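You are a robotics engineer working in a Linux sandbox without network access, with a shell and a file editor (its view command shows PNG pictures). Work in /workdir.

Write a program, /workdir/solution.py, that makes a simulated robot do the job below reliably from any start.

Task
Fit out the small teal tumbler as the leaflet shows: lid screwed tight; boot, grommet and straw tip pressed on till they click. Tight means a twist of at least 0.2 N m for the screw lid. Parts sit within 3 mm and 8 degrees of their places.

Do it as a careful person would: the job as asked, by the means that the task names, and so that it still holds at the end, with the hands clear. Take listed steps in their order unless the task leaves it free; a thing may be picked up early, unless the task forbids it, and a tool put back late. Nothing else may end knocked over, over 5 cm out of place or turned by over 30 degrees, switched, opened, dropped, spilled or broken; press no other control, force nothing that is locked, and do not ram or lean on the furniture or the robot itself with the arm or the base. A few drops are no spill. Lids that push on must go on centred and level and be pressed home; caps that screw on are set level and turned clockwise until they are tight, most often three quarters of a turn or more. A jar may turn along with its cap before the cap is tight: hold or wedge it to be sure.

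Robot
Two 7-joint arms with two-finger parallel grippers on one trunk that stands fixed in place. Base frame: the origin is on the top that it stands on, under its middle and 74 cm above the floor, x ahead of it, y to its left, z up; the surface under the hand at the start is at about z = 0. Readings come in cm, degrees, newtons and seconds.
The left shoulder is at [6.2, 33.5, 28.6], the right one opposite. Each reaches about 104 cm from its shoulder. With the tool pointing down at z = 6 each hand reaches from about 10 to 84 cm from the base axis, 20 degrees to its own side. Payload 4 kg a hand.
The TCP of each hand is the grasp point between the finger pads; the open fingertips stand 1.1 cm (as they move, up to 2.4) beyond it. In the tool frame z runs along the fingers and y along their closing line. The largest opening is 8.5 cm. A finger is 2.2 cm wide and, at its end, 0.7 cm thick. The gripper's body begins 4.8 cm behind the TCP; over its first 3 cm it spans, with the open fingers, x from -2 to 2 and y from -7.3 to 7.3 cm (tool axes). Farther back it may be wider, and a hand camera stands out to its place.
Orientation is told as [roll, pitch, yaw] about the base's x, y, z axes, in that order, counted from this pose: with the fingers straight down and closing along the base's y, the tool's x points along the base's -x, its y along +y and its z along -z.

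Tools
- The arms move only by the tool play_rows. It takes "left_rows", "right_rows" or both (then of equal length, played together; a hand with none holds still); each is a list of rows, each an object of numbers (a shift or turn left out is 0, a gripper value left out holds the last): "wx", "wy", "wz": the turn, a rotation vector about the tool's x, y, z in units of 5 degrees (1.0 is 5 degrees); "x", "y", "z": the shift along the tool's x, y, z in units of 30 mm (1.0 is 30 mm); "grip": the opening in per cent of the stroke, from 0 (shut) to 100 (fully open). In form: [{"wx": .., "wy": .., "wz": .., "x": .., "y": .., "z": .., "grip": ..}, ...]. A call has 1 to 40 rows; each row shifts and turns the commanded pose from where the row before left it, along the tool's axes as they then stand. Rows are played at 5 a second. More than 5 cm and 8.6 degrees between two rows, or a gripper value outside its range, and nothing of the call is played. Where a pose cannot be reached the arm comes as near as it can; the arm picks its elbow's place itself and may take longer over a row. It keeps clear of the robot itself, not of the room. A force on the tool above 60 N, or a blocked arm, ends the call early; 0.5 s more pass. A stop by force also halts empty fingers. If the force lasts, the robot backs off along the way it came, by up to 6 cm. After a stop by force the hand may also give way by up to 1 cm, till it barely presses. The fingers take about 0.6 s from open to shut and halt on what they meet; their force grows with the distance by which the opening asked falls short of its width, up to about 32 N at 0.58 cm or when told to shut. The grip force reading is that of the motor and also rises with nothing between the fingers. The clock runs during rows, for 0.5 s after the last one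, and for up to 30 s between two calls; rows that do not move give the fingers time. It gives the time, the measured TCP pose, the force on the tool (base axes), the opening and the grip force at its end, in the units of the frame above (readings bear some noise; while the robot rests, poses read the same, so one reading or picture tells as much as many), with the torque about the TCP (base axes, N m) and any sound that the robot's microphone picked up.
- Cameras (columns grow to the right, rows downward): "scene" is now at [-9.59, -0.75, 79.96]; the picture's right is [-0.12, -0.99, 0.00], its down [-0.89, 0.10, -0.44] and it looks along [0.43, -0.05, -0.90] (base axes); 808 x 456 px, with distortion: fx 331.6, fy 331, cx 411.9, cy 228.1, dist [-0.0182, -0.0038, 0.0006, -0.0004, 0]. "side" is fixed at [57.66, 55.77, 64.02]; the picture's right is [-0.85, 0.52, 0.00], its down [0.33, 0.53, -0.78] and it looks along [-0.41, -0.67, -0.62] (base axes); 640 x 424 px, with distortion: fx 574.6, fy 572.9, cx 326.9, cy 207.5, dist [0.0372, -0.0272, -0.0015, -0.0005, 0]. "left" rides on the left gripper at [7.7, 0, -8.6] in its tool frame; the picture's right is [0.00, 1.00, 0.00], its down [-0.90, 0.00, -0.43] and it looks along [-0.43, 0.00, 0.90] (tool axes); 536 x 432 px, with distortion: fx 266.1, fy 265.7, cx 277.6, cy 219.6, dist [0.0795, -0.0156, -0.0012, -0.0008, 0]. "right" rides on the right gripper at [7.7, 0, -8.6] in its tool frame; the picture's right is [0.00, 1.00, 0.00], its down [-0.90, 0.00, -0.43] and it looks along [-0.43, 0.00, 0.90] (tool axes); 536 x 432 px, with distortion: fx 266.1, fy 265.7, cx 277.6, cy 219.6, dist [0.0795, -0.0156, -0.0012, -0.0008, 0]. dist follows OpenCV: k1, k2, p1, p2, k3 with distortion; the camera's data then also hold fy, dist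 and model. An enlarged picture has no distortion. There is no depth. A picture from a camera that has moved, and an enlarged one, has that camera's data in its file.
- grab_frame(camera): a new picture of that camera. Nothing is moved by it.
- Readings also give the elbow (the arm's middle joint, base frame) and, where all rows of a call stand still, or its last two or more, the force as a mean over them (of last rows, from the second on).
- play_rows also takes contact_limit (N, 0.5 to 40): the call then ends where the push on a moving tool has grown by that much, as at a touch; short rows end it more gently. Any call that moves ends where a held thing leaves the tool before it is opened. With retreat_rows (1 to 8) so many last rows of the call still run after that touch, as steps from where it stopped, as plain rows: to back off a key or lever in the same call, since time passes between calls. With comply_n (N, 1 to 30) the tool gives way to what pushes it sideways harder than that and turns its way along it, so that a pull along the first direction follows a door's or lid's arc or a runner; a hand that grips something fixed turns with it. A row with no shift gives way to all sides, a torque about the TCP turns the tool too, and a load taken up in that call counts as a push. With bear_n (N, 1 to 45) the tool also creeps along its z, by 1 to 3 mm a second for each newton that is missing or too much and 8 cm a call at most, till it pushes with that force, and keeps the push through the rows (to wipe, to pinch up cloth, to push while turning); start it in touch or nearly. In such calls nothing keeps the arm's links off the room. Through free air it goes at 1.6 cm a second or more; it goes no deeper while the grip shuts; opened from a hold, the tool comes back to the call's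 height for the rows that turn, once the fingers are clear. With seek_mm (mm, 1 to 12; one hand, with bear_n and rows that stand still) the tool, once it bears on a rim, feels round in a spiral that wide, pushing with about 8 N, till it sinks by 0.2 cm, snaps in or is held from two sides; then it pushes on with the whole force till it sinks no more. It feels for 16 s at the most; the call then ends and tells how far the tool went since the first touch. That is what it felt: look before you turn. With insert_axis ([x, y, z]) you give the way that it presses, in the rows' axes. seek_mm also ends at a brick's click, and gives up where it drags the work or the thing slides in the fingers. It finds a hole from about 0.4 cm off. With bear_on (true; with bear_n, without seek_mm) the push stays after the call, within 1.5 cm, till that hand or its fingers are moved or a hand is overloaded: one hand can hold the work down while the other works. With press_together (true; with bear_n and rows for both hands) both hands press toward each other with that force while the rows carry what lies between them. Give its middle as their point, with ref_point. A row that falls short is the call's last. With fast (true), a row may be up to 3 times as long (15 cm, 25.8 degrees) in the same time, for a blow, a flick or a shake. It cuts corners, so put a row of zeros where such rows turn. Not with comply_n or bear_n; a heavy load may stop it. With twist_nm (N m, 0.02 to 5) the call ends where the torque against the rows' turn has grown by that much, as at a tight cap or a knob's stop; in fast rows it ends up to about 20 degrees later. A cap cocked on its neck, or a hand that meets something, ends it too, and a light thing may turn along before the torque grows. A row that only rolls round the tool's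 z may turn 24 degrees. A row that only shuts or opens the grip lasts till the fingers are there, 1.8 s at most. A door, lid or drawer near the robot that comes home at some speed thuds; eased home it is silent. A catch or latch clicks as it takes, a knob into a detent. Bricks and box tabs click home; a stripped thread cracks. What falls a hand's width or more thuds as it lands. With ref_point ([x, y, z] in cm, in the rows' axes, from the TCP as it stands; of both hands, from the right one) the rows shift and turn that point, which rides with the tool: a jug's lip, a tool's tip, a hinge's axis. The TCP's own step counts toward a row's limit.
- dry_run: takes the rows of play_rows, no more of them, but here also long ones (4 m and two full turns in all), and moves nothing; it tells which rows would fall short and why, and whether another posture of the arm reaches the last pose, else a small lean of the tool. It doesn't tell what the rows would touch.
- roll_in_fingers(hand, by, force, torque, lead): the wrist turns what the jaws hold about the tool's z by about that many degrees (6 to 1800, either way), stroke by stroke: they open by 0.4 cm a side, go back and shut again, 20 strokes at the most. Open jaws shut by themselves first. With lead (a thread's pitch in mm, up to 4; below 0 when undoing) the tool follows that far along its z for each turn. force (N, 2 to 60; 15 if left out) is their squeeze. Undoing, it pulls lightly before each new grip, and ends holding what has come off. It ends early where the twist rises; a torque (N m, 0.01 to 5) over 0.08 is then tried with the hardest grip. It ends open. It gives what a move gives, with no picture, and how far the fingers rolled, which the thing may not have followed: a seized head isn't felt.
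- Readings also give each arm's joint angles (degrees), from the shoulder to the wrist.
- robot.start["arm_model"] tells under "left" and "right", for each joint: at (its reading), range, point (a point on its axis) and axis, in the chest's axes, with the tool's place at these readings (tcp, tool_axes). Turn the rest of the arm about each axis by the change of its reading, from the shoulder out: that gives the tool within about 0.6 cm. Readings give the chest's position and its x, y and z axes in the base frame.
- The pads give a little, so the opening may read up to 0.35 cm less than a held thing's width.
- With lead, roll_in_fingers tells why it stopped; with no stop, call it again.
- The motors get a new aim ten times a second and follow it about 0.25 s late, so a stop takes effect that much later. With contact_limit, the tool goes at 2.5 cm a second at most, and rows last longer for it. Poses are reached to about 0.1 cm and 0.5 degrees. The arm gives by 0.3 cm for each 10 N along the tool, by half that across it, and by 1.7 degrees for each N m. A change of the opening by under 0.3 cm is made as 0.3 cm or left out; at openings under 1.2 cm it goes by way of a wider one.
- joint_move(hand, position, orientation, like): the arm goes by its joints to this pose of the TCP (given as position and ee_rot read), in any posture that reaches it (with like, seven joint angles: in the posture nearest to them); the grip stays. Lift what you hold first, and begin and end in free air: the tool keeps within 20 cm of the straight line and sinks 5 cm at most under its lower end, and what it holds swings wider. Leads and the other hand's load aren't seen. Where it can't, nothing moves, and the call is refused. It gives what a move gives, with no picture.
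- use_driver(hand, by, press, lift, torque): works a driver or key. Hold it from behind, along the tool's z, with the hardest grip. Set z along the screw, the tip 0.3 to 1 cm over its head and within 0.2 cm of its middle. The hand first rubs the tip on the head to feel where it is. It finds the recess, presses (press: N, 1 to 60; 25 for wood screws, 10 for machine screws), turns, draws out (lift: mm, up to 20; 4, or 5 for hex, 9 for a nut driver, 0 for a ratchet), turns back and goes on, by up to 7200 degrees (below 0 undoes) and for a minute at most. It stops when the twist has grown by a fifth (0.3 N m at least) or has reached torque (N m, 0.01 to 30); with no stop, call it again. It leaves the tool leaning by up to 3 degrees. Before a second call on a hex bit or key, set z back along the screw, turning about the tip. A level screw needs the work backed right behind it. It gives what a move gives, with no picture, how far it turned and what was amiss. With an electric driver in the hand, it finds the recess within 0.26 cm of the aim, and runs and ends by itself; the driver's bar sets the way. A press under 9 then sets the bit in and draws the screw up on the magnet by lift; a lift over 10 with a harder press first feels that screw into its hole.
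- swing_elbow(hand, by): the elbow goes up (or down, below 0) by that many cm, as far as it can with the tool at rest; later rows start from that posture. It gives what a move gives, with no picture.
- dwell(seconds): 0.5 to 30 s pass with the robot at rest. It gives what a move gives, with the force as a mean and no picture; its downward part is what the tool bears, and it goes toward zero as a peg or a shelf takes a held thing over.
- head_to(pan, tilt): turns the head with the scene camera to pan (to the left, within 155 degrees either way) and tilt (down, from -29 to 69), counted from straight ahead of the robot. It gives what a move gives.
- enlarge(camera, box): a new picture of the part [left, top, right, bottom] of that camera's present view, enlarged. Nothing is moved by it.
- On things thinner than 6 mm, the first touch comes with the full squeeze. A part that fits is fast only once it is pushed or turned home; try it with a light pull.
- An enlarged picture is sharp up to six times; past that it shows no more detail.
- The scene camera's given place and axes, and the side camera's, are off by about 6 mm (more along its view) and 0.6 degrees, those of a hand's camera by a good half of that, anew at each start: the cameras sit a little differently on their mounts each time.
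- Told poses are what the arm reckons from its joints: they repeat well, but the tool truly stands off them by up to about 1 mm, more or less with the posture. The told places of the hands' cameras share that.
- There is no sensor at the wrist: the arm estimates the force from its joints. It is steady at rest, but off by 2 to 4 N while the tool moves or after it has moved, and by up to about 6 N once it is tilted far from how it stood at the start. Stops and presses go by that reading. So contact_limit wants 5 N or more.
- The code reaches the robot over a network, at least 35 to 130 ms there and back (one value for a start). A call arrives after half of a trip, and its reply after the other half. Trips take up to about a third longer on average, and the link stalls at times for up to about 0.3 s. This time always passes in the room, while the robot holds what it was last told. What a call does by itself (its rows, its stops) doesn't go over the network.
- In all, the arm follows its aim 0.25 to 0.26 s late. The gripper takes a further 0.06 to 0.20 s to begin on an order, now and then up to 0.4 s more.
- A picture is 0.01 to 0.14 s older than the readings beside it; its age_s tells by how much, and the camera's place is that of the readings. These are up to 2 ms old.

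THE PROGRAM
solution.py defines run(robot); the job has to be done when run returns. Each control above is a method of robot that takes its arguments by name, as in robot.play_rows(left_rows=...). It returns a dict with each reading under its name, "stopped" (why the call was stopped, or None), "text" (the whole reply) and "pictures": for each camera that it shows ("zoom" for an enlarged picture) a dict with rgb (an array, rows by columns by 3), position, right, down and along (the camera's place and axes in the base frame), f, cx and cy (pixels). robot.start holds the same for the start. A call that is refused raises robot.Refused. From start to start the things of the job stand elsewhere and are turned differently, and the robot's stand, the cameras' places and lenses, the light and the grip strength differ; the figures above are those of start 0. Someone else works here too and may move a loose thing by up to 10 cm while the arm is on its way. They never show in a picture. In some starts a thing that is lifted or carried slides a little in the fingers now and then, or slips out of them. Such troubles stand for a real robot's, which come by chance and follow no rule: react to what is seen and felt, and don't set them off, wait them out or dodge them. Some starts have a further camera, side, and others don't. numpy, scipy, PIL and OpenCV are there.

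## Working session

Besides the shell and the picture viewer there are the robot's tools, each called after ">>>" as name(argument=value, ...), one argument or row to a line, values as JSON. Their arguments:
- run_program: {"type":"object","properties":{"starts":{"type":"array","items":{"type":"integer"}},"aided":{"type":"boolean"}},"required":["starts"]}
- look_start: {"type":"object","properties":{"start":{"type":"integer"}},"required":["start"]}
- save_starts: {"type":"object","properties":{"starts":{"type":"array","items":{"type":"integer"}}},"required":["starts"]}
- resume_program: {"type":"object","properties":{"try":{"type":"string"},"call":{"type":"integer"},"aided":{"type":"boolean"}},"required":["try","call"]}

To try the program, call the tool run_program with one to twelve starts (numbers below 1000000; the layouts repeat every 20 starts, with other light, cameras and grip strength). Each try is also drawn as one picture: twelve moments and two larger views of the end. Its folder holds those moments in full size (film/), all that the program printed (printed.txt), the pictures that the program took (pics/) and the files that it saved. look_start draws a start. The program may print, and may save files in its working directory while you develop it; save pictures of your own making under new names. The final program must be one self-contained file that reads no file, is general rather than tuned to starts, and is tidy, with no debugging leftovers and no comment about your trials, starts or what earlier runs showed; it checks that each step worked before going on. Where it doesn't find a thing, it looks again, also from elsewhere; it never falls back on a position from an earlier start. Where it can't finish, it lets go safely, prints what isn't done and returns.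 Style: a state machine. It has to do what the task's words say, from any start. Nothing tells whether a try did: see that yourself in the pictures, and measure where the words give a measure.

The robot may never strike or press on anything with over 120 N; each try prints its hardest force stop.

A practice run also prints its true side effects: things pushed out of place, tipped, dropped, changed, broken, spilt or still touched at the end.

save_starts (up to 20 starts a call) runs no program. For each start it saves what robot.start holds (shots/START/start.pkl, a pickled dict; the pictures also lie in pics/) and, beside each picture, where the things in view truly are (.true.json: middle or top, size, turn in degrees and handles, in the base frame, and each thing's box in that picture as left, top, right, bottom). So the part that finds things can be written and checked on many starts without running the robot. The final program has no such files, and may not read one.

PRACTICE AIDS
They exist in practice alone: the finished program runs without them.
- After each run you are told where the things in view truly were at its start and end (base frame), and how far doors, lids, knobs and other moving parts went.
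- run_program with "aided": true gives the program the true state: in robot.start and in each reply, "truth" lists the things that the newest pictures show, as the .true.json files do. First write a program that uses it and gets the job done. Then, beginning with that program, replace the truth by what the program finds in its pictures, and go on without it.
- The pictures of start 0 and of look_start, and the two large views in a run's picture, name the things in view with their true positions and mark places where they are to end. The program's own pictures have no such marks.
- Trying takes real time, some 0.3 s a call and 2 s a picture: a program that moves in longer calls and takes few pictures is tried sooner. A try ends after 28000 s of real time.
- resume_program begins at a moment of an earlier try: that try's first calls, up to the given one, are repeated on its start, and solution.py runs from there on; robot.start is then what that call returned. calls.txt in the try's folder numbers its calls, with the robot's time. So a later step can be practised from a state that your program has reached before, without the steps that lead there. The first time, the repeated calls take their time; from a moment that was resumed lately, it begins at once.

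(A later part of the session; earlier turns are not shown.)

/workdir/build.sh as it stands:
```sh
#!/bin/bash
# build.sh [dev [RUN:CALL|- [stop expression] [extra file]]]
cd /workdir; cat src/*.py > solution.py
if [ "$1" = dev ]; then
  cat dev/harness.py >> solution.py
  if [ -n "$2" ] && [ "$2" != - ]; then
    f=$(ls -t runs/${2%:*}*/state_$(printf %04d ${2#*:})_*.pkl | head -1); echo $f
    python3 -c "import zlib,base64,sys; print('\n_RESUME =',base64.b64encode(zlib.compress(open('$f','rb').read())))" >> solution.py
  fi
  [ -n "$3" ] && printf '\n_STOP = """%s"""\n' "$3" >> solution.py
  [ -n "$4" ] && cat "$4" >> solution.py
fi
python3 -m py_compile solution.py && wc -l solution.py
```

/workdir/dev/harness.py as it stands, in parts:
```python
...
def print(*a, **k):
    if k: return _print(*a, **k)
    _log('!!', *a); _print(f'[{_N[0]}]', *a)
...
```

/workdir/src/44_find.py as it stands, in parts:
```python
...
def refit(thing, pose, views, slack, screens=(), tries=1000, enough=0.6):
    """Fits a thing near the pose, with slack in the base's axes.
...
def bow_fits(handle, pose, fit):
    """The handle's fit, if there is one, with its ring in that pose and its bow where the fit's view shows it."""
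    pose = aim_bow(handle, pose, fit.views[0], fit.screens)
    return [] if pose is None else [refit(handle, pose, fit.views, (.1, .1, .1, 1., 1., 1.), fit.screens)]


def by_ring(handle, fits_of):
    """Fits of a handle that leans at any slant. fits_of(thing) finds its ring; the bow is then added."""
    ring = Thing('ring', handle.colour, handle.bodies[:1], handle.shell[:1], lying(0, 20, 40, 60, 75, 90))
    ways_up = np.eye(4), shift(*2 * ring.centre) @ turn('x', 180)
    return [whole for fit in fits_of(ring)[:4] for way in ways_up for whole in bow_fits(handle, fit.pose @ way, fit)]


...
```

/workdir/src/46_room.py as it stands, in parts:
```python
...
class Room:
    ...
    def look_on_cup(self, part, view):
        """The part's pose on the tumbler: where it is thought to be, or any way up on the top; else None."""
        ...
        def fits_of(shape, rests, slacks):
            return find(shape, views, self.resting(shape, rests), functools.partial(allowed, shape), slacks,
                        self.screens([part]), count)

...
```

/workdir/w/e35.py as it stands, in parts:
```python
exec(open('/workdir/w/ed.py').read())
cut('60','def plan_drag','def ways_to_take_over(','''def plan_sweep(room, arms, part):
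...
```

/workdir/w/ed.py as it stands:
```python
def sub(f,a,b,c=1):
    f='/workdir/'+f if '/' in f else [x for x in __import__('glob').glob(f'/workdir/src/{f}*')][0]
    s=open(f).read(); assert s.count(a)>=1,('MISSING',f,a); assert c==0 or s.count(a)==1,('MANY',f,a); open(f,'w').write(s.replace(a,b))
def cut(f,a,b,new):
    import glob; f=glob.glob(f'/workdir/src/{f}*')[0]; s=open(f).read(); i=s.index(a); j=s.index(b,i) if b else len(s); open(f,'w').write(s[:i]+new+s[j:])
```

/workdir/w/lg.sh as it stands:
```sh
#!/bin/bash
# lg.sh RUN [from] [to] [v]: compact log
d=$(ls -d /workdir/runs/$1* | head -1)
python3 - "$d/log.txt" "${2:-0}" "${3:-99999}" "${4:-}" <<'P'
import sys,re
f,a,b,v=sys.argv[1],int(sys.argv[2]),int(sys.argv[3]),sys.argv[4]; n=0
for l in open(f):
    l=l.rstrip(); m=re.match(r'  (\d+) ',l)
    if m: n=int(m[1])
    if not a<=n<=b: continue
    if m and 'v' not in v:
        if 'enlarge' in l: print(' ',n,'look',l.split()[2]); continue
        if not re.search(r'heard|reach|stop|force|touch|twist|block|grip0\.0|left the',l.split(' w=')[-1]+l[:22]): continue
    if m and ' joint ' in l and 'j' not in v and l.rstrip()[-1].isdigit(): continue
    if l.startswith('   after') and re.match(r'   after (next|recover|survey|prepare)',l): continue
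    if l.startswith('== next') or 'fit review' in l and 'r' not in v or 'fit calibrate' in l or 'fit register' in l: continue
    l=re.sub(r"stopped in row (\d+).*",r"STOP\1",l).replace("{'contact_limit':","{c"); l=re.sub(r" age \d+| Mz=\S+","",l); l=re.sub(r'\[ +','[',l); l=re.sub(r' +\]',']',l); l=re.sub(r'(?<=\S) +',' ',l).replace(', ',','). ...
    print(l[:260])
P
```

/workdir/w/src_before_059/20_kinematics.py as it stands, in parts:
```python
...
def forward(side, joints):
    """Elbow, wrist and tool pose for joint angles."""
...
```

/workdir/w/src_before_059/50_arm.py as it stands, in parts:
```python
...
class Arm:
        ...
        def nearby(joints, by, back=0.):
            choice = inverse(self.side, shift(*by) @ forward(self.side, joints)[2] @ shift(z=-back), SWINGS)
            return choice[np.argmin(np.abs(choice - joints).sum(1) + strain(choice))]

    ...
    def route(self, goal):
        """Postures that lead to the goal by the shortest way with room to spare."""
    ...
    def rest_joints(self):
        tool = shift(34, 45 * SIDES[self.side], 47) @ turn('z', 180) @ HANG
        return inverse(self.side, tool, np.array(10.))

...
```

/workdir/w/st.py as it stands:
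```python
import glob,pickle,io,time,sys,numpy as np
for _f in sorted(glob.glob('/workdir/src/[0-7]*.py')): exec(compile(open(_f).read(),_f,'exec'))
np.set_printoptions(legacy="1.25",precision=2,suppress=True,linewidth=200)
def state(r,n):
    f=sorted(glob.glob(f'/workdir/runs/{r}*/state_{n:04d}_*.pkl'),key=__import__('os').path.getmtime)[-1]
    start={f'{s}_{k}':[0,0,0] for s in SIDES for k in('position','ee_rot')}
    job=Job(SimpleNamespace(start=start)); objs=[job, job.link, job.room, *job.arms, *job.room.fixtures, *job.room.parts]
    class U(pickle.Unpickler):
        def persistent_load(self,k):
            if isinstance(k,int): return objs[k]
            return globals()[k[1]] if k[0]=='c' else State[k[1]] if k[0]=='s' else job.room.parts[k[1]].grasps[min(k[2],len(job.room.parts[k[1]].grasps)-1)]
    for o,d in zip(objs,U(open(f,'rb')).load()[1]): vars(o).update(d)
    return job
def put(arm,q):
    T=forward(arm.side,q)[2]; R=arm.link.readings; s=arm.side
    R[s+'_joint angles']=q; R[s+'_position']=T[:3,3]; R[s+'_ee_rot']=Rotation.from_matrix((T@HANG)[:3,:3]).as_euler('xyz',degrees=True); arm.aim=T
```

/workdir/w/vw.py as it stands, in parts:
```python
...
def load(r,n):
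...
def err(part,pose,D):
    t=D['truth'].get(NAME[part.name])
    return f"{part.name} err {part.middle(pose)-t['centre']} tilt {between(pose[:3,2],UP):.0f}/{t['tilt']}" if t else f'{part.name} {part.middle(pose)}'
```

```bash
cd /workdir && python3 - <<'E'
exec(open('w/ed.py').read())
sub('44','''    return [whole for fit in fits_of(ring)[:4] for way in ways_up for whole in bow_fits(handle, fit.pose @ way, fit)]
''','''    rings = [refit(ring, fit.pose, fit.views, (.3, .3, .4, 6., 6., 6.), fit.screens, 2000) for fit in fits_of(ring)[:4]]
    return [whole for fit in rings for way in ways_up for whole in bow_fits(handle, fit.pose @ way, fit)]
''')
E
cat > w/e43.py <<'E'
exec(open('w/vw.py').read())
import time
for n in (123,126,301):
    v,room,D=load('058_start644',n); h=room.named['handle']; t=time.time()
    p=room.look_on_cup(h,v); print(n, None if p is None else err(h,p,D), time.time()-t)
E
python3 w/e43.py; rm -f /tmp/x; mv runs/058_start644/state_0117_next.pkl /tmp/; ./build.sh dev 058_start644:117 "self.part.name=='lid'"; head -125 runs/058_start644/calls.txt | tail -12 | cut -c1-100; w/lg.sh 058_start651 150 232 | grep -v "fit \|survey 0" | cut -c1-200 | head -90
```

```text
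123 handle err [0.11 0.09 0.13] tilt 21/21 12.049431085586548
126 handle err [0.11 0.1  0.12] tilt 21/21 11.841735601425171
301 handle err [0.2  0.13 0.16] tilt 21/21 11.530297040939331
runs/058_start644/state_0117_check.pkl
2685 solution.py
114 190.2 s enlarge
115 190.3 s enlarge
116 190.4 s enlarge
117 190.6 s enlarge
118 222.9 s joint_move
119 225.4 s joint_move
120 227.9 s joint_move
121 230.4 s joint_move
122 231.2 s play_rows
123 231.2 s enlarge
124 239.6 s joint_move
125 240.3 s play_rows
  151 r grip0.0 t=308.0 p=[6.02,9.57,2.25] r=[-0.7,0.1,-76.1] F=[-3.0,-2.3,0.9] w=6.27 T[6.0,7.9,3.3]/180 T[23.4,-6.4,6.8]/0
   after pick cpu 0.6: handle at [5.94 8.23 7.59] err [-0.06 0.23 0.29] tilt 179.5/180
== hand_over handle [152]
  153 look right
  156 r joint t=319.9 p=[6.59,16.2,26.2] r=[22.0,-55.9,141.2] F=[2.7,-1.2,0.2] w=0.0 T[0.3,30.1,2.3]/85 T[23.4,-6.4,6.8]/0 stopped (right hand): the held thing left the tool; the commanded pose is now
   after hand_over cpu 3.4: handle at [7.13 16.75 27.98] err [6.83 -13.35 25.68] tilt 122.3/85
!! handle: the right arm was stopped: stopped (right hand): the held thing left the tool; the commanded pose is now the measured one
== recover handle [156]
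  158 r grip0.0 t=321.4 p=[6.28,16.17,26.33] r=[22.0,-56.2,141.7] F=[-0.5,0.5,0.6] w=0.0 T[0.2,30.1,2.4]/89 T[23.4,-6.4,6.8]/0
== survey handle [159]
  166 look scene
  167 look left
  168 look right
  169 look scene
  170 look scene
== search handle [170]
  176 look right
     look_for 0.51 handle at [0.53 30.15 2.59] err [0.33 0.05 0.19] tilt 89.9/89
   after search cpu 8.7: handle at [0.45 30.18 2.43] err [0.25 0.08 0.03] tilt 90.0/89
== inspect handle [176]
  187 look left
     look_for 0.76 handle at [0.11 30.04 2.54] err [-0.09 -0.06 0.14] tilt 89.4/89
   after inspect cpu 4.1: handle at [0.11 30.04 2.54] err [-0.09 -0.06 0.14] tilt 89.4/89
== pick handle [187]
  200 look right
  203 r grip0.0 t=417.6 p=[-1.4,26.74,4.91] r=[15.1,-14.0,31.6] F=[0.8,-1.7,1.9] w=6.16 T[0.3,30.1,2.4]/89 T[23.4,-6.4,6.8]/0
   after pick cpu 2.2: handle at [0.34 30.02 6.73] err [0.14 -0.08 0.33] tilt 89.7/89
== hand_over handle [204]
  205 look right
   after hand_over cpu 3.0: handle at [0.4 30.03 6.57] err [0.2 -0.07 0.17] tilt 89.1/89
!! handle: the right arm finds no free way
== recover handle [205]
  207 r grip0.0 t=424.8 p=[-1.44,26.73,8.93] r=[15.1,-14.0,31.6] F=[0.2,-1.2,-0.4] w=6.16 T[0.2,30.1,6.4]/89 T[23.4,-6.4,6.8]/0
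== survey handle [207]
!! handle: the right arm finds no free way
== recover handle [207]
  209 r grip0.0 t=428.6 p=[-1.44,26.73,8.94] r=[15.1,-14.0,31.6] F=[0.2,-1.3,-0.5] w=6.16 T[0.2,30.1,6.4]/89 T[23.4,-6.4,6.8]/0
== survey handle [209]
!! handle: the right arm finds no free way
== recover handle [209]
  211 r grip0.0 t=432.9 p=[-1.44,26.73,8.94] r=[15.1,-14.0,31.6] F=[0.3,-1.2,-0.5] w=6.16 T[0.2,30.1,6.4]/89 T[23.4,-6.4,6.8]/0
== survey handle [211]
!! handle: the right arm finds no free way
== recover handle [211]
  213 r grip0.0 t=437.3 p=[-1.44,26.73,8.94] r=[15.1,-14.0,31.6] F=[0.4,-1.3,-0.4] w=6.16 T[0.2,30.1,6.4]/89 T[23.4,-6.4,6.8]/0
== survey handle [213]
!! handle: the right arm finds no free way
== recover handle [213]
  215 r grip0.0 t=441.2 p=[-1.44,26.73,8.94] r=[15.1,-14.0,31.6] F=[0.4,-1.3,-0.5] w=6.16 T[0.2,30.1,6.4]/89 T[23.4,-6.4,6.8]/0
== survey handle [215]
!! handle: the right arm finds no free way
== recover handle [215]
  217 r grip0.0 t=445.1 p=[-1.44,26.73,8.94] r=[15.1,-14.0,31.6] F=[0.3,-1.3,-0.1] w=6.16 T[0.2,30.1,6.4]/89 T[23.4,-6.4,6.8]/0
== survey handle [217]
!! handle: the right arm finds no free way
== recover handle [217]
  219 r grip0.0 t=449.3 p=[-1.44,26.73,8.94] r=[15.1,-14.0,31.6] F=[0.2,-1.3,-0.5] w=6.16 T[0.2,30.1,6.4]/89 T[23.4,-6.4,6.8]/0
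== survey handle [219]
!! handle: the right arm finds no free way
== recover handle [219]
  221 r grip0.0 t=453.4 p=[-1.44,26.73,8.94] r=[15.1,-14.0,31.6] F=[0.3,-1.4,-0.6] w=6.16 T[0.2,30.1,6.4]/89 T[23.4,-6.4,6.8]/0
== survey handle [221]
!! handle: the right arm finds no free way
== recover handle [221]
  223 r grip0.0 t=457.2 p=[-1.44,26.73,8.94] r=[15.1,-14.0,31.6] F=[0.1,-1.5,-0.5] w=6.16 T[0.2,30.1,6.4]/89 T[23.4,-6.4,6.8]/0
== survey handle [223]
!! handle: the right arm finds no free way
== recover handle [223]
  225 r grip0.0 t=461.4 p=[-1.44,26.73,8.94] r=[15.1,-14.0,31.6] F=[0.2,-1.2,-0.5] w=6.16 T[0.2,30.1,6.4]/89 T[23.4,-6.4,6.8]/0
== survey handle [225]
!! handle: the right arm finds no free way
== recover handle [225]
  227 r grip0.0 t=465.6 p=[-1.44,26.73,8.94] r=[15.1,-14.0,31.6] F=[0.2,-1.3,-0.5] w=6.16 T[0.2,30.1,6.4]/89 T[23.4,-6.4,6.8]/0
== survey handle [227]
```

>>> resume_program(
  try="058_start644",
  call=117,
  aided=true,
)

```text
start 644: the program ran to its end; ended at 340 s after 80 calls; force stops 0; side effects: none; picture: runs/059_start644/film.png
truly, at the start (base frame, cm): silicone boot middle [24.0, -10.6, 1.3], turned -70.0 degrees; ring handle middle [23.5, 5.2, 5.9], turned -87.0 degrees; seal ring middle [23.5, 15.1, 2.9], turned -87.0 degrees; drinking straw middle [34.9, -33.8, 9.1], turned -85.0 degrees; daisy topper middle [23.6, -30.3, 3.2], turned -85.0 degrees; small teal tumbler middle [32.6, 11.7, 4.6], turned -78.0 degrees; screw lid middle [31.8, -19.7, 2.4], turned 68.0 degrees; straw grommet middle [25.7, -19.9, 0.8], turned -159.0 degrees; straw tip middle [24.0, -35.8, 3.9], turned -85.0 degrees; tumbler leaflet middle [53.2, -10.1, 13.3], turned -91.0 degrees; mica tub middle [61.5,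 -72.0, 3.5], turned -74.0 degrees; lid parts board middle [29.6, -29.8, 1.7], turned -85.0 degrees; cup parts board middle [29.3, 9.1, 4.6], turned -87.0 degrees
truly, at the end (base frame, cm): silicone boot middle [24.2, -10.8, 1.3], turned -68.0 degrees; ring handle middle [23.4, -12.0, 8.4], turned -120.0 degrees; seal ring middle [24.2, -10.9, 12.9], turned -102.0 degrees; drinking straw middle [34.9, -33.8, 9.1], turned -85.0 degrees; daisy topper middle [23.6, -30.3, 3.2], turned -85.0 degrees; small teal tumbler middle [24.2, -10.8, 6.8], turned -134.0 degrees; screw lid middle [31.8, -19.7, 2.4], turned 68.0 degrees; straw grommet middle [25.7, -19.9, 0.8], turned -159.0 degrees; straw tip middle [24.0, -35.8, 3.9], turned -85.0 degrees; cup parts board middle [29.3, 9.1, 4.6], turned -87.0 degrees; lid parts board middle [29.6, -29.8, 1.7], turned -85.0 degrees; tumbler leaflet middle [53.2, -10.1, 13.3], turned -91.0 degrees
[123] handle: it sits askew
[126] handle: it sits askew
[197] Not done: lid, grommet, straw, daisy, tip
cpu 32
```

```bash
cd /workdir && cat src/50_arm.py; w/lg.sh 058_start651 226 250 vj | grep -v "fit \|survey 0" | cut -c1-200 | head -50
```

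```text
# --------------------------------------------------------------------------- moving

class Link:
    """The robot, with its newest readings."""

    def __init__(self, robot):
        self.robot = robot
        self.readings = dict(robot.start)
        self.clicks = 0

    def call(self, control, **arguments):
        try:
            reply = getattr(self.robot, control)(**arguments)
        except self.robot.Refused as refusal:
            raise Trouble(f'{control} was refused: {refusal}') from None
        self.readings.update(reply)
        self.clicks += any('heard' in line and ('snap' in line or 'click' in line)
                           for line in reply['text'].splitlines())
        return reply


class Camera:
    """One of the robot's cameras, with its colour cast and the error of its mount."""

    def __init__(self, link, name):
        self.link, self.name = link, name
        picture = link.call('grab_frame', camera=name)['pictures'][name]
        self.focal, self.middle = picture['f'], np.array([picture['cx'], picture['cy']])
        self.size = np.array(np.shape(picture['rgb'])[1::-1]) - 1
        self.cast = colour_cast(picture['rgb'])
        self.first_place = told_camera(picture)
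        self.error = np.eye(4)

    def look(self, place, points, zoom, screens=()):
        """A view that holds the points, enlarged by zoom at most, from the camera's present place."""
        local = carry(inv(place), np.asarray(points, float))
        pixels = np.clip(self.middle + self.focal * local[:, :2] / np.maximum(local[:, 2:], 1.), 0, self.size)
        low, high = pixels.min(0), pixels.max(0)
        span = self.size * np.clip(np.max((high - low) / self.size), 1 / zoom, 1)
        corner = np.clip((low + high - span) / 2, 0, self.size - span)
        box = [int(value) for value in (*corner, *corner + span)]
        picture = self.link.call('enlarge', camera=self.name, box=box)['pictures']['zoom']
        return View(picture, told_camera(picture) @ self.error, self.cast, screens)


def around(points, margin):
    """The points with a margin on every side."""
    return (np.reshape(points, (-1, 1, 3)) + margin * np.r_[np.eye(3), -np.eye(3)]).reshape(-1, 3)


class Arm:
    """One arm: its readings, what it carries, and the moves it can make."""

    def __init__(self, link, side, room):
        self.link, self.side, self.room = link, side, room
        self.other = None
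        self.aim = self.pose            # the commanded pose
        self.part = None                # what the fingers hold ...
        self.hold = None                # ... its pose in the tool frame ...
        self.grasp = None               # ... and how it was taken
        self.misses = 0                 # looks that did not show it in the fingers
        self.trail = []                 # postures that it has lately come through
        self.camera = self.mount = None
        self.chance = np.random.default_rng(1)
        self.whim = 0.                  # how much chance has a say in the choice of a posture

    def reading(self, name):
        return np.array(self.link.readings[f'{self.side}_{name}'])

    @property
    def pose(self):
        pose = shift(*self.reading('position'))
        pose[:3, :3] = Rotation.from_euler('xyz', self.reading('ee_rot'), degrees=True).as_matrix()
        return pose @ HANG

    @property
    def joints(self):
        return wrap(self.reading('joint angles'))

    @property
    def opening(self):
        return float(self.reading('opening'))

    # ---- looking

    def calibrate(self):
        """Finds how the hand camera truly sits, from the finger pads at three openings."""
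        self.camera = Camera(self.link, self.side)
        self.mount = inv(self.pose) @ self.camera.first_place
        pads = {}
        for opening in (1.5, 5., STROKE):
            edges = pad_edges(self.grip(opening)).moved(self.pose)
            corners = around(carry(edges.pose, edges.starts), 0.9)
            pads[self.camera.look(self.pose @ self.mount, corners, 3.)] = [edges]
        camera = next(iter(pads)).camera
        fit = Fit(pads, np.eye(4), list(pads), camera, (.3, .3, .35, .3, .3, .3)).search().polish().polish()
        if fit.score > 0.6:
            self.camera.error = inv(camera) @ inv(fit.pose) @ camera

    def fingers(self):
        return moved(finger_blocks(self.opening), self.pose)

    def look(self, points, zoom=3.):
        return self.camera.look(self.pose @ self.mount, points, zoom, self.fingers() + self.other.fingers())

    def load(self):
        """The held part's bodies as they are now."""
        squash = np.diag([1., min(1., self.opening / self.grasp.width) if self.part.soft else 1., 1., 1.])
        return moved(self.part.bodies, self.pose @ squash @ self.hold)

    def holds(self):
        """Do the fingers feel the part between them?"""
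        least = self.grasp.width * (0.5 if self.part.soft else 0.7) - 0.1
        return least < self.opening < self.grasp.width + 0.55

    def see_hold(self, view, play=(.15, .08, .01)):
        """Measures how the part sits in the fingers: nearly as before, unless it is seen to have slid."""
        axes = self.pose @ shift(z=fingertip(self.opening) - 0.6)
        fit = Fit(self.load(), np.eye(4), [view], axes, (*play, 1., 1., 2.)).search().polish()
        for swing in (0, 25, -25, 50, -50):
            swung = axes @ turn('y', swing) @ inv(axes)
            slid = Fit(self.load(), swung, [view], axes, (.6, .15, .7, 5., 12., 8.)).search().polish()
            if slid.score > fit.score + (0.15 if swing else 0.08) and slid.support > 0.6 * fit.support:
                fit = slid
            if fit.score > 0.65:
                break
        if fit.score < 0.4:
            self.misses += 1
            raise Trouble(f'the {self.part.name} is not seen in the fingers')
        self.hold = inv(self.pose) @ fit.pose @ self.pose @ self.hold

    def load_points(self):
        return around(carry(self.pose @ self.hold, self.part.hull), 0.8)

    # ---- planning

    def tool_balls(self):
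        """The hand with its load."""
        balls = hand_balls(self.opening)
        if self.part:
            balls = np.concatenate([balls, place_balls(self.hold, self.part.balls)])
        return balls

    def body_balls(self):
        return np.concatenate([place_balls(self.pose, self.tool_balls()),
                               link_balls(self.side, self.joints)])

    def link_gap(self, joints, solids):
        return gap_to_solids(link_balls(self.side, joints), solids + self.room.trunk(self.side))

    def postures(self, poses, solids):
        """For each run of tool poses (n x m x 4 x 4): the best joints at its first pose, and
        the cost of going through it with that swing of the elbow."""
        joints = inverse(self.side, poses[:, :, None], SWINGS)
        cost = strain(joints).max(1) + ((SWINGS - 20) / 60) ** 2
        cost[np.abs(np.diff(joints, axis=1)).max((1, 3), initial=0) > 100] = np.inf
        cost += np.maximum(0, 4 - self.link_gap(joints, solids).min(1)) ** 4 / 16
        cost += self.whim * self.chance.random(cost.shape[:1] + (1,))
        best = np.argmin(cost, 1)
        rows = np.arange(len(poses))
        return joints[rows, 0, best], cost[rows, best]

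    def gaps(self, joints, solids):
        """How far the arm and its load keep from everything, in each posture."""
        tool = place_balls(forward(self.side, joints)[2], self.tool_balls())
        whole = np.concatenate([tool, link_balls(self.side, joints)], -2)
        return np.min([gap_to_solids(tool, solids + self.room.trunk()),
                       self.link_gap(joints, solids),
                       gap_to_balls(whole, self.other.body_balls()) - 1.], 0)

    def waypoints(self, start, goal):
        """Postures that may lie on the way: off both ends, between them, on the trail, at rest, and some by chance."""
        def nearby(joints, by, back=0.):
            choice = inverse(self.side, shift(*by) @ forward(self.side, joints)[2] @ shift(z=-back), SWINGS)
            return choice[np.argmin(np.abs(choice - joints).sum(1) + strain(choice))]

        ends = [nearby(joints, up * UP, back) for joints in (start, goal)
                for up, back in ((3, 0), (7, 0), (12, 0), (18, 0), (25, 0), (0, 3), (0, 7), (6, 6))]
        middles = [nearby(start + (goal - start) * t, up * UP) for t in (0.3, 0.5, 0.7) for up in (5, 12, 20)]
        chances = [nearby(start + (goal - start) * t, self.chance.uniform((-30, -15, -5), (8, 15, 25)))
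                   for t in np.linspace(0, 1, 40)]
        chances += [middles[4] + self.chance.normal(0, spread, 7) for spread in range(10, 50)]
        postures = np.array(ends + middles + self.trail + [self.rest_joints()] + chances)
        tips = forward(self.side, postures)[2][:, :3, 3]
        rear = min(10, tips[0, 0] - 5, tips[len(ends) // 2, 0] - 5)
        return postures[np.isfinite(strain(postures)) & (tips[:, 0] > rear) & (tips[:, 2] < 75)]

    def route(self, goal):
        """Postures that lead to the goal by the shortest way with room to spare."""
        solids = self.room.solids()
        nodes = np.concatenate([[self.joints, goal], self.waypoints(self.joints, goal)])
        gaps = self.gaps(nodes, solids)
        tips = forward(self.side, nodes)[2][:, :3, 3]
        lengths = 10 + norm(tips[:, None] - tips, axis=-1) + np.abs(nodes[:, None] - nodes).max(-1) / 4

        @functools.cache
        def spare(a, b):
            """The largest margin, growing from the gaps at both ends, that a straight way keeps."""
            way = np.linspace(nodes[a], nodes[b], int(np.abs(nodes[b] - nodes[a]).max() / 2.5) + 2)
            from_ends = norm(forward(self.side, way)[2][:, None, :3, 3] - tips[:2], axis=-1)
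            gap = self.gaps(way, solids)
            return np.maximum(gap, 20 * np.max((gap[:, None] - gaps[:2] + 0.3) / (from_ends + 1e-3), 1)).min()

        for margin in (3., 2., 1., 0.4) if gaps[1] > -1 else ():
            usable = gaps >= np.minimum(margin, gaps[:2].min() - 0.3)
            graph = lengths * usable * usable[:, None]
            for _ in range(120):
                previous = dijkstra(graph, indices=1, return_predecessors=True)[1]
                if previous[0] < 0:
                    break
                stops = [0]
                while stops[-1] != 1:
                    stops.append(previous[stops[-1]])
                blocked = [leg for leg in zip(stops, stops[1:]) if spare(*sorted(leg)) < margin]
                if not blocked:
                    return list(nodes[stops[1:]])
                for a, b in blocked:
                    graph[a, b] = graph[b, a] = 0
        raise Trouble(f'the {self.side} arm finds no free way')

    def rest_joints(self):
        tool = shift(34, 45 * SIDES[self.side], 47) @ turn('z', 180) @ HANG
        return inverse(self.side, tool, np.array(10.))

    # ---- acting

    def travel(self, joints, pose=None):
        """Goes by the joints to a posture in free air; pose is the tool's exact pose there."""
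        stops = [self.joints] + self.route(joints)
        way = [a + (b - a) * t for a, b in zip(stops, stops[1:])
               for t in np.linspace(0, 1, int(np.abs(b - a).max() / 45) + 2)[1:]]
        self.trail = (self.trail + stops[:-1])[-10:]
        for posture in way[:-1]:
            self.swing_to(posture)
        self.swing_to(way[-1], pose)

    def swing_to(self, posture, pose=None, splits=2):
        """One move by the joints, in halves if the robot finds no way for the whole."""
        goal = forward(self.side, posture)[2] if pose is None else pose
        with warnings.catch_warnings():
            warnings.simplefilter('ignore')         # at a pitch of 90 degrees any roll will do
            angles = Rotation.from_matrix((goal @ HANG)[:3, :3]).as_euler('xyz', degrees=True)
        try:
            stopped = self.link.call('joint_move', hand=self.side, position=goal[:3, 3].tolist(),
                                     orientation=angles.tolist(), like=posture.tolist())['stopped']
        except Trouble:
            if not splits:
                raise
            self.swing_to((self.joints + posture) / 2, None, splits - 1)
            self.swing_to(posture, pose, splits - 1)
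            return
        self.aim = self.pose if stopped else goal
        if stopped:
            raise Trouble(f'the {self.side} arm was stopped: {stopped}')

    def rest(self):
        if norm(self.pose[:3, 3] - forward(self.side, self.rest_joints())[2][:3, 3]) > 3:
            self.travel(self.rest_joints())

    def play(self, rows, **options):
        return self.link.call('play_rows', **{f'{self.side}_rows': rows}, **options)

    def glide(self, goal, step=2.5, angle=7., **options):
        """Moves the tool in a straight line. Returns the last reply."""
        change = inv(self.aim) @ goal
        twist = Rotation.from_matrix(change[:3, :3]).as_rotvec()
        count = int(max(norm(change[:3, 3]) / step,
                        np.degrees(norm(twist)) / angle)) + 1
        rows = []
        for k in range(count):
            along = Rotation.from_rotvec(-twist * k / count).apply(change[:3, 3]) / count / 3
            values = np.concatenate([along, np.degrees(twist) / count / 5])
            rows.append(dict(zip(('x', 'y', 'z', 'wx', 'wy', 'wz'), values.tolist())))
        rows.append({'x': 0.})
        for first in range(0, len(rows), 40):
            reply = self.play(rows[first:first + 40], **options)
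            if reply['stopped'] or 'out of reach' in reply['text']:
                self.aim = self.pose
                return reply
        self.aim = goal
        return reply

    def grip(self, opening):
        """Opens or shuts the fingers. Returns the opening that they come to."""
        self.play([{'grip': float(np.clip(opening / STROKE * 100, 0, 100))}])
        return self.opening

    def feel(self, goal, step, limit=6.):
        """Moves toward the goal till something holds the tool up twice over. Tells whether it did."""
        while True:
            before = self.pose[:3, 3]
            if not self.glide(goal, step=step, contact_limit=limit)['stopped']:
                return False
            if norm(self.pose[:3, 3] - before) < 0.12:
                return True

    def move(self, goal, **options):
        """Like glide, but the goal has to be reached."""
        reply = self.glide(goal, **options)
        if norm(self.pose[:3, 3] - goal[:3, 3]) > 0.6:
            raise Trouble(f'the {self.side} hand fell short: {reply["stopped"] or "out of reach"}')

    def poise(self, goal, point):
        """Comes down on a goal so that a point of the tool is truly over its aim.

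        Returns the shift by which the aims have to lie aside for that."""
        aside = np.zeros(2)
        for height in (0.5, 0.25, 0.):
            self.move(shift(*aside, height) @ goal)
            aside += 0.7 * (carry(goal, point[None]) - carry(self.pose, point[None]))[0, :2]
        return shift(*aside)

    def take(self, part, grasp, hold):
        """Shuts the fingers on a part; only lightly on one that has to stay round and gives."""
        self.part, self.grasp, self.hold, self.misses = part, grasp, hold, 0
        if not part.delicate or self.grip(grasp.width * 0.94) > grasp.width - 0.05:
            self.grip(0)
        if not self.holds():
            self.let_go()
            raise Trouble(f'the fingers missed the {part.name}')

    def holds_well(self):
        """Is the part in the fingers, as far as the camera and their opening tell, fit to be put on?"""
        return self.misses < 2 and not (self.part.delicate and self.opening < self.grasp.width - 0.5)

    def let_go(self, force=8.):
        """Opens the fingers. A pad that may be wedged in a ring slides down its wall first, with that force at most."""
        if self.grasp.by_wall:
            self.grip(self.opening + 0.5)
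            free = self.pose[2, 3] - 0.42
            for _ in range(7):
                if self.pose[2, 3] > free and self.reading('force')[2] < force:
                    self.glide(shift(z=-0.25) @ self.aim)
        self.part = None
        self.grip(self.grasp.opening)

    def back_off(self, distance):
        """Draws the hand back along its fingers."""
        self.glide(self.aim @ shift(z=-distance), step=1.5)

    def retreat(self):
        """Draws the hand, with what it holds, into free air."""
        for _ in range(8):
            balls = place_balls(self.pose, self.tool_balls())
            if min(gap_to_solids(balls, self.room.solids()), gap_to_balls(balls, self.other.body_balls())) > 1.5:
                return
            way = UP if self.part else -self.pose[:3, 2]
            self.feel(shift(*2.5 * way) @ self.pose, 0.5, 12.)


  226 l grip8.5 t=464.8 p=[34.05,44.99,46.96] r=[0.0,0.1,180.0] F=[0.4,0.9,-0.2] w=8.48 T[0.2,30.1,6.4]/89 T[23.4,-6.4,6.8]/0
  227 r grip0.0 t=465.6 p=[-1.44,26.73,8.94] r=[15.1,-14.0,31.6] F=[0.2,-1.3,-0.5] w=6.16 T[0.2,30.1,6.4]/89 T[23.4,-6.4,6.8]/0
== survey handle [227]
  228 r joint t=469.3 p=[-2.46,17.74,18.53] r=[15.6,-13.0,18.7] F=[-0.7,0.1,-0.7] w=6.16 T[-0.1,20.7,16.0]/88 T[23.4,-6.4,6.8]/0
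  229 r joint t=471.9 p=[28.41,9.78,26.84] r=[15.9,-8.0,-37.5] F=[1.1,-1.0,0.2] w=6.16 T[31.9,9.6,24.0]/83 T[23.4,-6.4,6.8]/0
  230 r joint t=474.4 p=[43.6,-12.2,34.44] r=[12.4,-2.9,-89.1] F=[-1.2,-2.9,-0.7] w=6.16 T[45.5,-14.8,31.2]/78 T[23.4,-6.4,6.8]/0
  231 r joint t=477.1 p=[42.67,-33.04,41.26] r=[6.3,-0.1,-136.8] F=[0.5,-0.3,-1.9] w=6.16 T[41.9,-35.8,37.7]/75 T[23.4,-6.4,6.8]/0
  232 r joint t=479.5 p=[33.99,-45.01,46.96] r=[-0.1,-0.2,-179.9] F=[1.2,-2.0,0.6] w=6.16 T[31.5,-46.0,43.3]/75 T[23.4,-6.4,6.8]/0
  233 head_to
  234 grab_frame scene
  235 enlarge scene [136,0,759,351]
  236 enlarge left [342,72,528,221]
  237 enlarge right [99,93,278,237]
  238 enlarge scene [241,131,506,281]
  239 enlarge scene [392,160,670,317]
== line_up handle [239]
   after line_up cpu 0.0: handle at [31.4 -45.96 43.46] err [-0.1 0.04 0.16] tilt 75.0/75
== hand_over handle [239]
  240 enlarge right [188,205,368,349]
  241 r joint t=491.2 p=[41.12,-20.2,34.67] r=[-23.3,29.6,-137.6] F=[2.6,-1.9,0.4] w=6.16 T[40.6,-20.0,30.1]/47 T[23.4,-6.4,6.8]/0
  242 r joint t=493.9 p=[31.39,-4.56,24.62] r=[-29.3,45.0,-126.1] F=[3.4,-0.5,1.3] w=6.16 T[31.2,-3.3,20.2]/32 T[23.4,-6.4,6.8]/0
  243 l grip7.7 t=495.0 p=[33.95,44.96,46.96] r=[0.0,0.1,180.0] F=[-0.8,0.5,-1.1] w=7.68 T[31.2,-3.3,20.2]/32 T[23.4,-6.4,6.8]/0
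  244 l joint t=497.5 p=[40.94,32.6,42.44] r=[14.4,0.1,178.5] F=[1.4,0.1,0.8] w=7.68 T[31.2,-3.3,20.2]/32 T[23.4,-6.4,6.8]/0
  245 l joint t=499.6 p=[41.74,15.81,36.49] r=[23.3,-11.0,177.6] F=[1.0,-2.7,1.0] w=7.68 T[31.2,-3.3,20.2]/32 T[23.4,-6.4,6.8]/0
  246 l joint t=502.0 p=[33.87,-1.02,28.82] r=[20.1,-26.3,-180.0] F=[0.0,-1.6,-0.7] w=7.68 T[31.2,-3.3,20.2]/32 T[23.4,-6.4,6.8]/0
  247 enlarge left [174,121,375,283]
  248 l n2 t=503.2 p=[33.17,-1.58,27.16] r=[19.9,-25.5,-180.0] F=[1.1,-0.1,3.1] w=7.68 T[31.2,-3.3,20.2]/32 T[23.4,-6.4,6.8]/0
  249 l n8 t=505.4 p=[31.96,-2.55,24.56] r=[19.9,-25.5,-180.0] F=[-0.1,-0.4,1.2] w=7.68 T[31.2,-3.3,20.2]/32 T[23.4,-6.4,6.8]/0 {c 8}
  250 l grip0.0 t=507.0 p=[31.99,-2.57,24.6] r=[19.9,-25.5,-180.0] F=[-1.6,-0.8,0.8] w=6.27 T[31.2,-3.3,20.2]/32 T[23.4,-6.4,6.8]/0
```

```bash
cd /workdir && cat > w/e44.py <<'E'
exec(open('w/st.py').read())
job=state('058_start651',207); arm=job.arms[1]
ok=0; t=time.time()
for k in range(16):
    arm.chance=np.random.default_rng(k)
    try: r=arm.route(arm.rest_joints()); ok+=1; print(len(r),forward(arm.side,np.array(r))[2][:2,:3,3].round().tolist())
    except Trouble as e: pass
print(ok,(time.time()-t)/16)
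E
python3 w/e44.py; python3 - <<'E'
exec(open('/workdir/w/ed.py').read())
sub('50','''        chances += [middles[4]''','''        chances += [nearby(joints, self.chance.uniform((-10, -14, 0), (14, 14, 12))) for joints in (start, goal) * 20]
        chances += [middles[4]''')
E
python3 w/e44.py
```

```text
3 [[-2.0, 23.0, 20.0], [6.0, 14.0, 22.0]]
3 [[-6.0, 23.0, 10.0], [-1.0, 19.0, 16.0]]
2 2.3223768323659897
3 [[-2.0, 24.0, 15.0], [1.0, 17.0, 14.0]]
3 [[-2.0, 23.0, 20.0], [11.0, -7.0, 40.0]]
3 [[-2.0, 24.0, 15.0], [1.0, 16.0, 14.0]]
3 [[-3.0, 20.0, 20.0], [16.0, 1.0, 34.0]]
3 [[-6.0, 23.0, 10.0], [-1.0, 19.0, 16.0]]
3 [[-6.0, 30.0, 13.0], [1.0, 17.0, 15.0]]
3 [[-2.0, 23.0, 20.0], [4.0, 16.0, 17.0]]
3 [[-2.0, 26.0, 12.0], [-1.0, 18.0, 12.0]]
3 [[-2.0, 23.0, 20.0], [8.0, -7.0, 30.0]]
9 2.4858588725328445
```

```bash
cd /workdir && cat runs/058_start640/printed.txt | head -20; w/lg.sh 058_start640 0 999 | grep -v "fit \|survey 0" | grep -n "lid" | cut -c1-200 | head -40; echo; w/lg.sh 058_start640 0 999 v | grep -i "twist_nm\|bear_n" | cut -c1-260; grep -i "twist_nm" runs/058_start640/log.txt | cut -c1-330
```

```text
[175] FORCED DROP lid [21.84 -1.72 20.28]
[177] lid: it slipped out of the fingers
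[280] FORCED DROP grommet [22.05 -1.57 18.11]
[282] grommet: it slipped out of the fingers
[372] FORCED DROP daisy [ 23.31 -12.7   19.51]
[374] daisy: the left arm was stopped: the held thing left the tool (forced)
[486] The tumbler is fitted out.
cpu 134
90:== inspect lid [162]
92:     look_for 0.82 lid at [32.2 -15.75 2.79] err [0.1 0.05 -0.01] tilt 0.2/0
93:   after inspect cpu 2.4: lid at [32.19 -15.74 2.75] err [0.09 0.06 -0.05] tilt 0.0/0
94:== pick lid [165]
97:   after pick cpu 0.6: lid at [32.19 -15.67 6.81] err [0.09 0.03 0.11] tilt 0.0/0
98:== line_up lid [172]
99:!! FORCED DROP lid [21.84 -1.72 20.28]
101:   after line_up cpu 0.2: lid at [21.85 -1.72 18.75] err [0.05 -0.02 5.45] tilt 0.1/0
102:!! lid: it slipped out of the fingers
103:== recover lid [177]
105:== survey lid [180]
111:== check lid [191]
113:     look_on_cup lid at [21.84 -1.69 13.39] err [0.04 0.01 0.09] tilt 0.6/0
114:   after check cpu 0.8: lid at [21.84 -1.69 13.39] err [0.04 0.01 0.09] tilt 0.6/0
115:== run_down lid [196]
121:   after run_down cpu 2.1: lid at [21.92 -1.44 12.94] err [-0.18 0.16 0.04] tilt 0.6/0
122:== tighten lid [230]
128:   after tighten cpu 1.2: lid at [22.17 -1.49 12.85] err [0.17 0.11 -0.05] tilt 0.0/0
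129:== check lid [258]
131:     look_on_cup lid at [22.05 -1.54 12.89] err [0.05 0.06 -0.01] tilt 0.3/0
132:   after check cpu 0.9: lid at [22.06 -1.58 12.85] err [0.06 0.02 -0.05] tilt 0.0/0
145:     held grommet at [22. -1.52 19.08] err [0. 0.18 -0.02] tilt 0.3/1 | top lid at [22.01 -1.48 12.85] err [0.01 0.12 -0.05] tilt 0.0/0

  207 r n24 t=337.1 p=[21.8,-1.46,14.68] r=[-0.2,0.1,-179.9] F=[-1.2,0.7,6.0] w=5.89 T[21.9,-1.5,13.1]/0 T[21.8,-1.5,6.8]/0 {bear_n: 8}
  222 l n24 t=371.6 p=[21.99,-1.48,14.5] r=[-0.1,-0.1,-29.8] F=[-0.1,0.9,9.1] w=5.96 T[22.1,-1.6,12.8]/0 T[22.1,-1.6,6.8]/0 {bear_n: 8}
  247 r n18 t=415.0 p=[22.12,-1.44,14.56] r=[0.1,0.0,58.9] F=[0.7,0.0,2.1] w=5.96 T[22.0,-1.6,12.9]/0 T[22.0,-1.6,6.8]/0 {twist_nm: 0.3} STOP2
  248 r n6 t=416.7 p=[22.12,-1.42,14.56] r=[0.2,0.0,54.3] F=[0.6,-0.1,1.1] w=5.96 T[22.0,-1.6,12.9]/0 T[22.0,-1.6,6.8]/0 {twist_nm: 0.45} STOP4
  247 r n18 t=415.0 p=[22.12, -1.44, 14.56] r=[0.1, 0.0, 58.9] F=[0.7, 0.0, 2.1] Mz=-0.39 w=5.96 T[22.0, -1.6, 12.9]/0 T[22.0, -1.6, 6.8]/0 {'twist_nm': 0.3} stopped in row 2 (right hand): the torque grew by the amount asked; the commanded pose is now the measured one
  248 r n6 t=416.7 p=[22.12, -1.42, 14.56] r=[0.2, 0.0, 54.3] F=[0.6, -0.1, 1.1] Mz=-0.07 w=5.96 T[22.0, -1.6, 12.9]/0 T[22.0, -1.6, 6.8]/0 {'twist_nm': 0.45} stopped in row 4 (right hand): the torque grew by the amount asked; the commanded pose is now the measured one
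```

```bash
cd /workdir && cat runs/058_start652/printed.txt | head -20; w/lg.sh 058_start652 225 345 | grep -v "survey 0\|settled\|board" | cut -c1-180 | head -120
```

```text
[141] FORCED DROP seal [25.4  21.57  9.34]
[143] seal: it slipped out of the fingers
[262] lid: the handle is not in sight
[312] lid: it is not seen in its place
[420] FORCED DROP daisy [23.22 -9.2  23.  ]
[422] daisy: the left arm was stopped: the held thing left the tool (forced)
[490] FORCED DROP tip [ 22.69 -11.63  19.33]
[492] tip: the left arm was stopped: the held thing left the tool (forced)
[570] The tumbler is fitted out.
cpu 303
  226 r grip0.0 t=395.8 p=[24.67,-0.92,14.87] r=[-0.1,-0.1,-15.2] F=[-0.5,2.0,1.0] w=5.88 T[24.7,-0.9,13.3]/0 T[24.7,-0.9,6.8]/0
  238 look left
     fit onto_lid:lid score 0.72 shown 1.00 step [0.07 0.1 -0.01] [-0.29 -0.23 -0.]
  241 l grip0.0 t=430.1 p=[24.79,-0.82,14.68] r=[0.1,-0.1,-180.0] F=[1.1,1.6,0.9] w=5.95 T[24.8,-0.8,13.1]/0 T[24.8,-0.8,6.8]/0
   MOVED ring handle [24.0,-2.1,8.4] [23.4,-1.3,8.4] 0
  249 look left
     fit cup_shift score 0.80 shown 0.39 step [0.17 0.04 0.] [-0. -0. 0.]
  254 look left
     fit cup_shift score 0.81 shown 0.42 step [0.03 0. -0.] [-0. 0. 0.]
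  262 look right
     fit cup_shift score 0.95 shown 0.42 step [0.15 -0.14 0.] [-0. 0. 0.]
   after run_down cpu 4.2: lid at [24.77 -0.8 12.89] err [-0.13 -0. -0.01] tilt 0.3/0
!! lid: the handle is not in sight
== recover lid [262]
== survey lid [264]
  270 look scene
  271 look left
  272 look right
  273 look scene
  274 look scene
== check lid [274]
  279 look right
     fit cup_shift score 0.79 shown 0.36 step [0.02 0.14 0.] [-0. -0. 0.]
     fit <genexpr>:lid score 0.74 shown 1.00 step [0.01 -0.03 -0.03] [-0.02 0.07 0.05]
     fit <genexpr>:lid score 0.73 shown 1.00 step [0.01 -0.03 -0.03] [-0.04 0.1 0.]
     look_on_cup lid at [24.93 -0.88 12.86] err [0.03 -0.08 -0.04] tilt 0.4/0
   after check cpu 2.0: lid at [24.93 -0.88 12.86] err [0.03 -0.08 -0.04] tilt 0.4/0
== tighten lid [279]
  289 look left
     fit onto_lid:lid score 0.69 shown 1.00 step [-0.09 0.01 0.04] [-0.18 -0.27 0.]
  294 r grip0.0 t=555.4 p=[25.45,-1.18,5.95] r=[0.0,-55.1,150.0] F=[0.8,3.4,0.6] w=5.72 T[24.9,-0.8,12.9]/0 T[24.9,-0.8,6.8]/0
  295 l grip0.0 t=557.0 p=[24.8,-0.85,14.46] r=[0.0,0.0,165.1] F=[0.8,1.2,0.1] w=5.95 T[24.9,-0.8,12.9]/0 T[24.9,-0.8,6.8]/0
  296 l n18 t=559.4 p=[24.83,-0.83,14.46] r=[-0.1,0.0,157.7] F=[0.7,0.6,0.5] w=5.95 T[24.9,-0.8,12.8]/0 T[24.9,-0.8,6.8]/0 {twist_nm: 0.3} STOP5
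  297 l n6 t=561.7 p=[24.85,-0.81,14.45] r=[-0.1,0.0,150.8] F=[0.9,0.3,0.7] w=5.95 T[24.9,-0.8,12.8]/0 T[24.9,-0.8,6.8]/0 {twist_nm: 0.45} STOP5
   after tighten cpu 1.3: lid at [24.83 -0.88 12.85] err [-0.07 -0.08 0.05] tilt 0.0/0
== check lid [307]
  312 look left
     fit cup_shift score 0.90 shown 0.40 step [0.13 0.02 0.] [-0. 0. 0.]
     fit <genexpr>:lid score 0.62 shown 1.00 step [-0.03 0. -0.01] [-0.04 -0.05 -0.06]
     fit <genexpr>:lid score 0.67 shown 1.00 step [0.04 0.02 0.05] [-0.36 -2.52 -0.]
     look_on_cup lid: none
!! lid: it is not seen in its place
   after check cpu 2.0: lid at [24.96 -0.85 12.85] err [0.06 -0.05 0.05] tilt 0.0/0
== check lid [312]
  315 look left
     fit cup_shift score 0.87 shown 0.40 step [0.03 0.02 0.] [-0. -0. -0.]
     fit <genexpr>:lid score 0.72 shown 1.00 step [-0.03 -0.01 -0.02] [0.14 0.07 -0.13]
     fit <genexpr>:lid score 0.73 shown 1.00 step [-0.03 -0.01 -0.02] [0.21 0.25 -0.]
     look_on_cup lid at [24.96 -0.84 12.83] err [0.06 -0.04 0.03] tilt 0.2/0
   after check cpu 1.8: lid at [24.97 -0.82 12.85] err [0.07 -0.02 0.05] tilt 0.0/0
== inspect grommet [315]
  319 look left
     fit look_for:grommet score 0.80 shown 1.00 step [0.13 0.13 0.02] [-0.02 0.01 -0.81]
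     look_for 0.77 grommet at [31.12 -9.73 1.] err [0.02 0.07 0.1] tilt 52.3/51
  320 look left
     fit look_for:grommet score 0.83 shown 1.00 step [0.01 -0.03 -0.05] [0.08 -0.02 -0.94]
     look_for 0.76 grommet at [31.14 -9.76 0.95] err [0.04 0.04 0.05] tilt 50.9/51
   after inspect cpu 4.6: grommet at [31.14 -9.76 0.94] err [0.04 0.04 0.04] tilt 50.9/51
== pick grommet [320]
  323 look left
     fit pick:grommet score 0.89 shown 1.00 step [0.04 0.06 0.] [0.34 0.01 -0.14]
  326 l grip0.0 t=614.8 p=[31.88,-8.33,3.2] r=[-12.4,-19.3,-92.9] F=[-0.1,1.4,2.1] w=1.4 T[31.2,-9.8,0.9]/52 T[24.9,-0.8,6.8]/0
   after pick cpu 0.6: grommet at [32.69 -9.71 5.03] err [-0.01 0.09 0.03] tilt 50.7/52
== line_up grommet [327]
  331 look left
     fit see_hold score 0.62 shown 0.93 step [-0.07 0.09 0.] [0.16 0.07 0.19]
     fit see_hold score 0.70 shown 0.92 step [-0.24 0.11 0.3] [-1.52 -7.37 3.2]
     fit see_hold score 0.58 shown 0.94 step [-0.53 0.11 0.65] [1.11 -21.23 2.7]
     fit see_hold score 0.59 shown 0.93 step [-0.48 0.1 0.68] [-2.54 20.57 4.2]
     fit see_hold score 0.50 shown 0.91 step [-0.91 0.09 0.69] [0.84 -26.48 0.94]
     fit see_hold score 0.43 shown 0.93 step [-0.35 0.05 1.14] [-3.33 15.18 0.11]
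     fit cup_shift score 0.70 shown 0.30 step [-0.04 -0.03 -0.] [0. -0. -0.]
     held grommet at [24.96 -0.95 19.02] err [-0.04 -0.05 0.12] tilt 0.3/7 | top lid at [24.92 -0.85 12.85] err [0.02 -0.05 0.05] tilt 0.0/0
  333 look left
     fit see_hold score 0.52 shown 0.92 step [0.02 0.06 0.] [0.4 -0.41 -0.95]
     fit see_hold score 0.80 shown 0.92 step [-0.07 0.1 0.17] [5.18 1.01 5.93]
     fit cup_shift score 0.66 shown 0.20 step [0. 0.01 -0.] [0. -0. -0.]
     held grommet at [24.88 -0.81 15.57] err [-0.02 -0.01 -0.03] tilt 7.8/9 | top lid at [24.92 -0.84 12.85] err [0.02 -0.04 0.05] tilt 0.0/0
   after line_up cpu 0.8: grommet at [24.88 -0.81 15.57] err [-0.02 -0.01 -0.03] tilt 7.8/9
== insert grommet [333]
  337 l n9 t=631.3 p=[24.23,-1.15,16.86] r=[9.0,28.4,-128.1] F=[0.0,0.0,2.2] w=2.13 T[25.0,-0.9,14.1]/1 T[25.0,-0.8,6.8]/0 {c 6.0} STOP9
  338 l n4 t=632.5 p=[24.23,-1.15,16.86] r=[9.0,28.4,-128.0] F=[0.1,0.1,2.5] w=2.13 T[25.0,-0.9,14.1]/1 T[25.0,-0.8,6.8]/0 {c 6.0} STOP3
```

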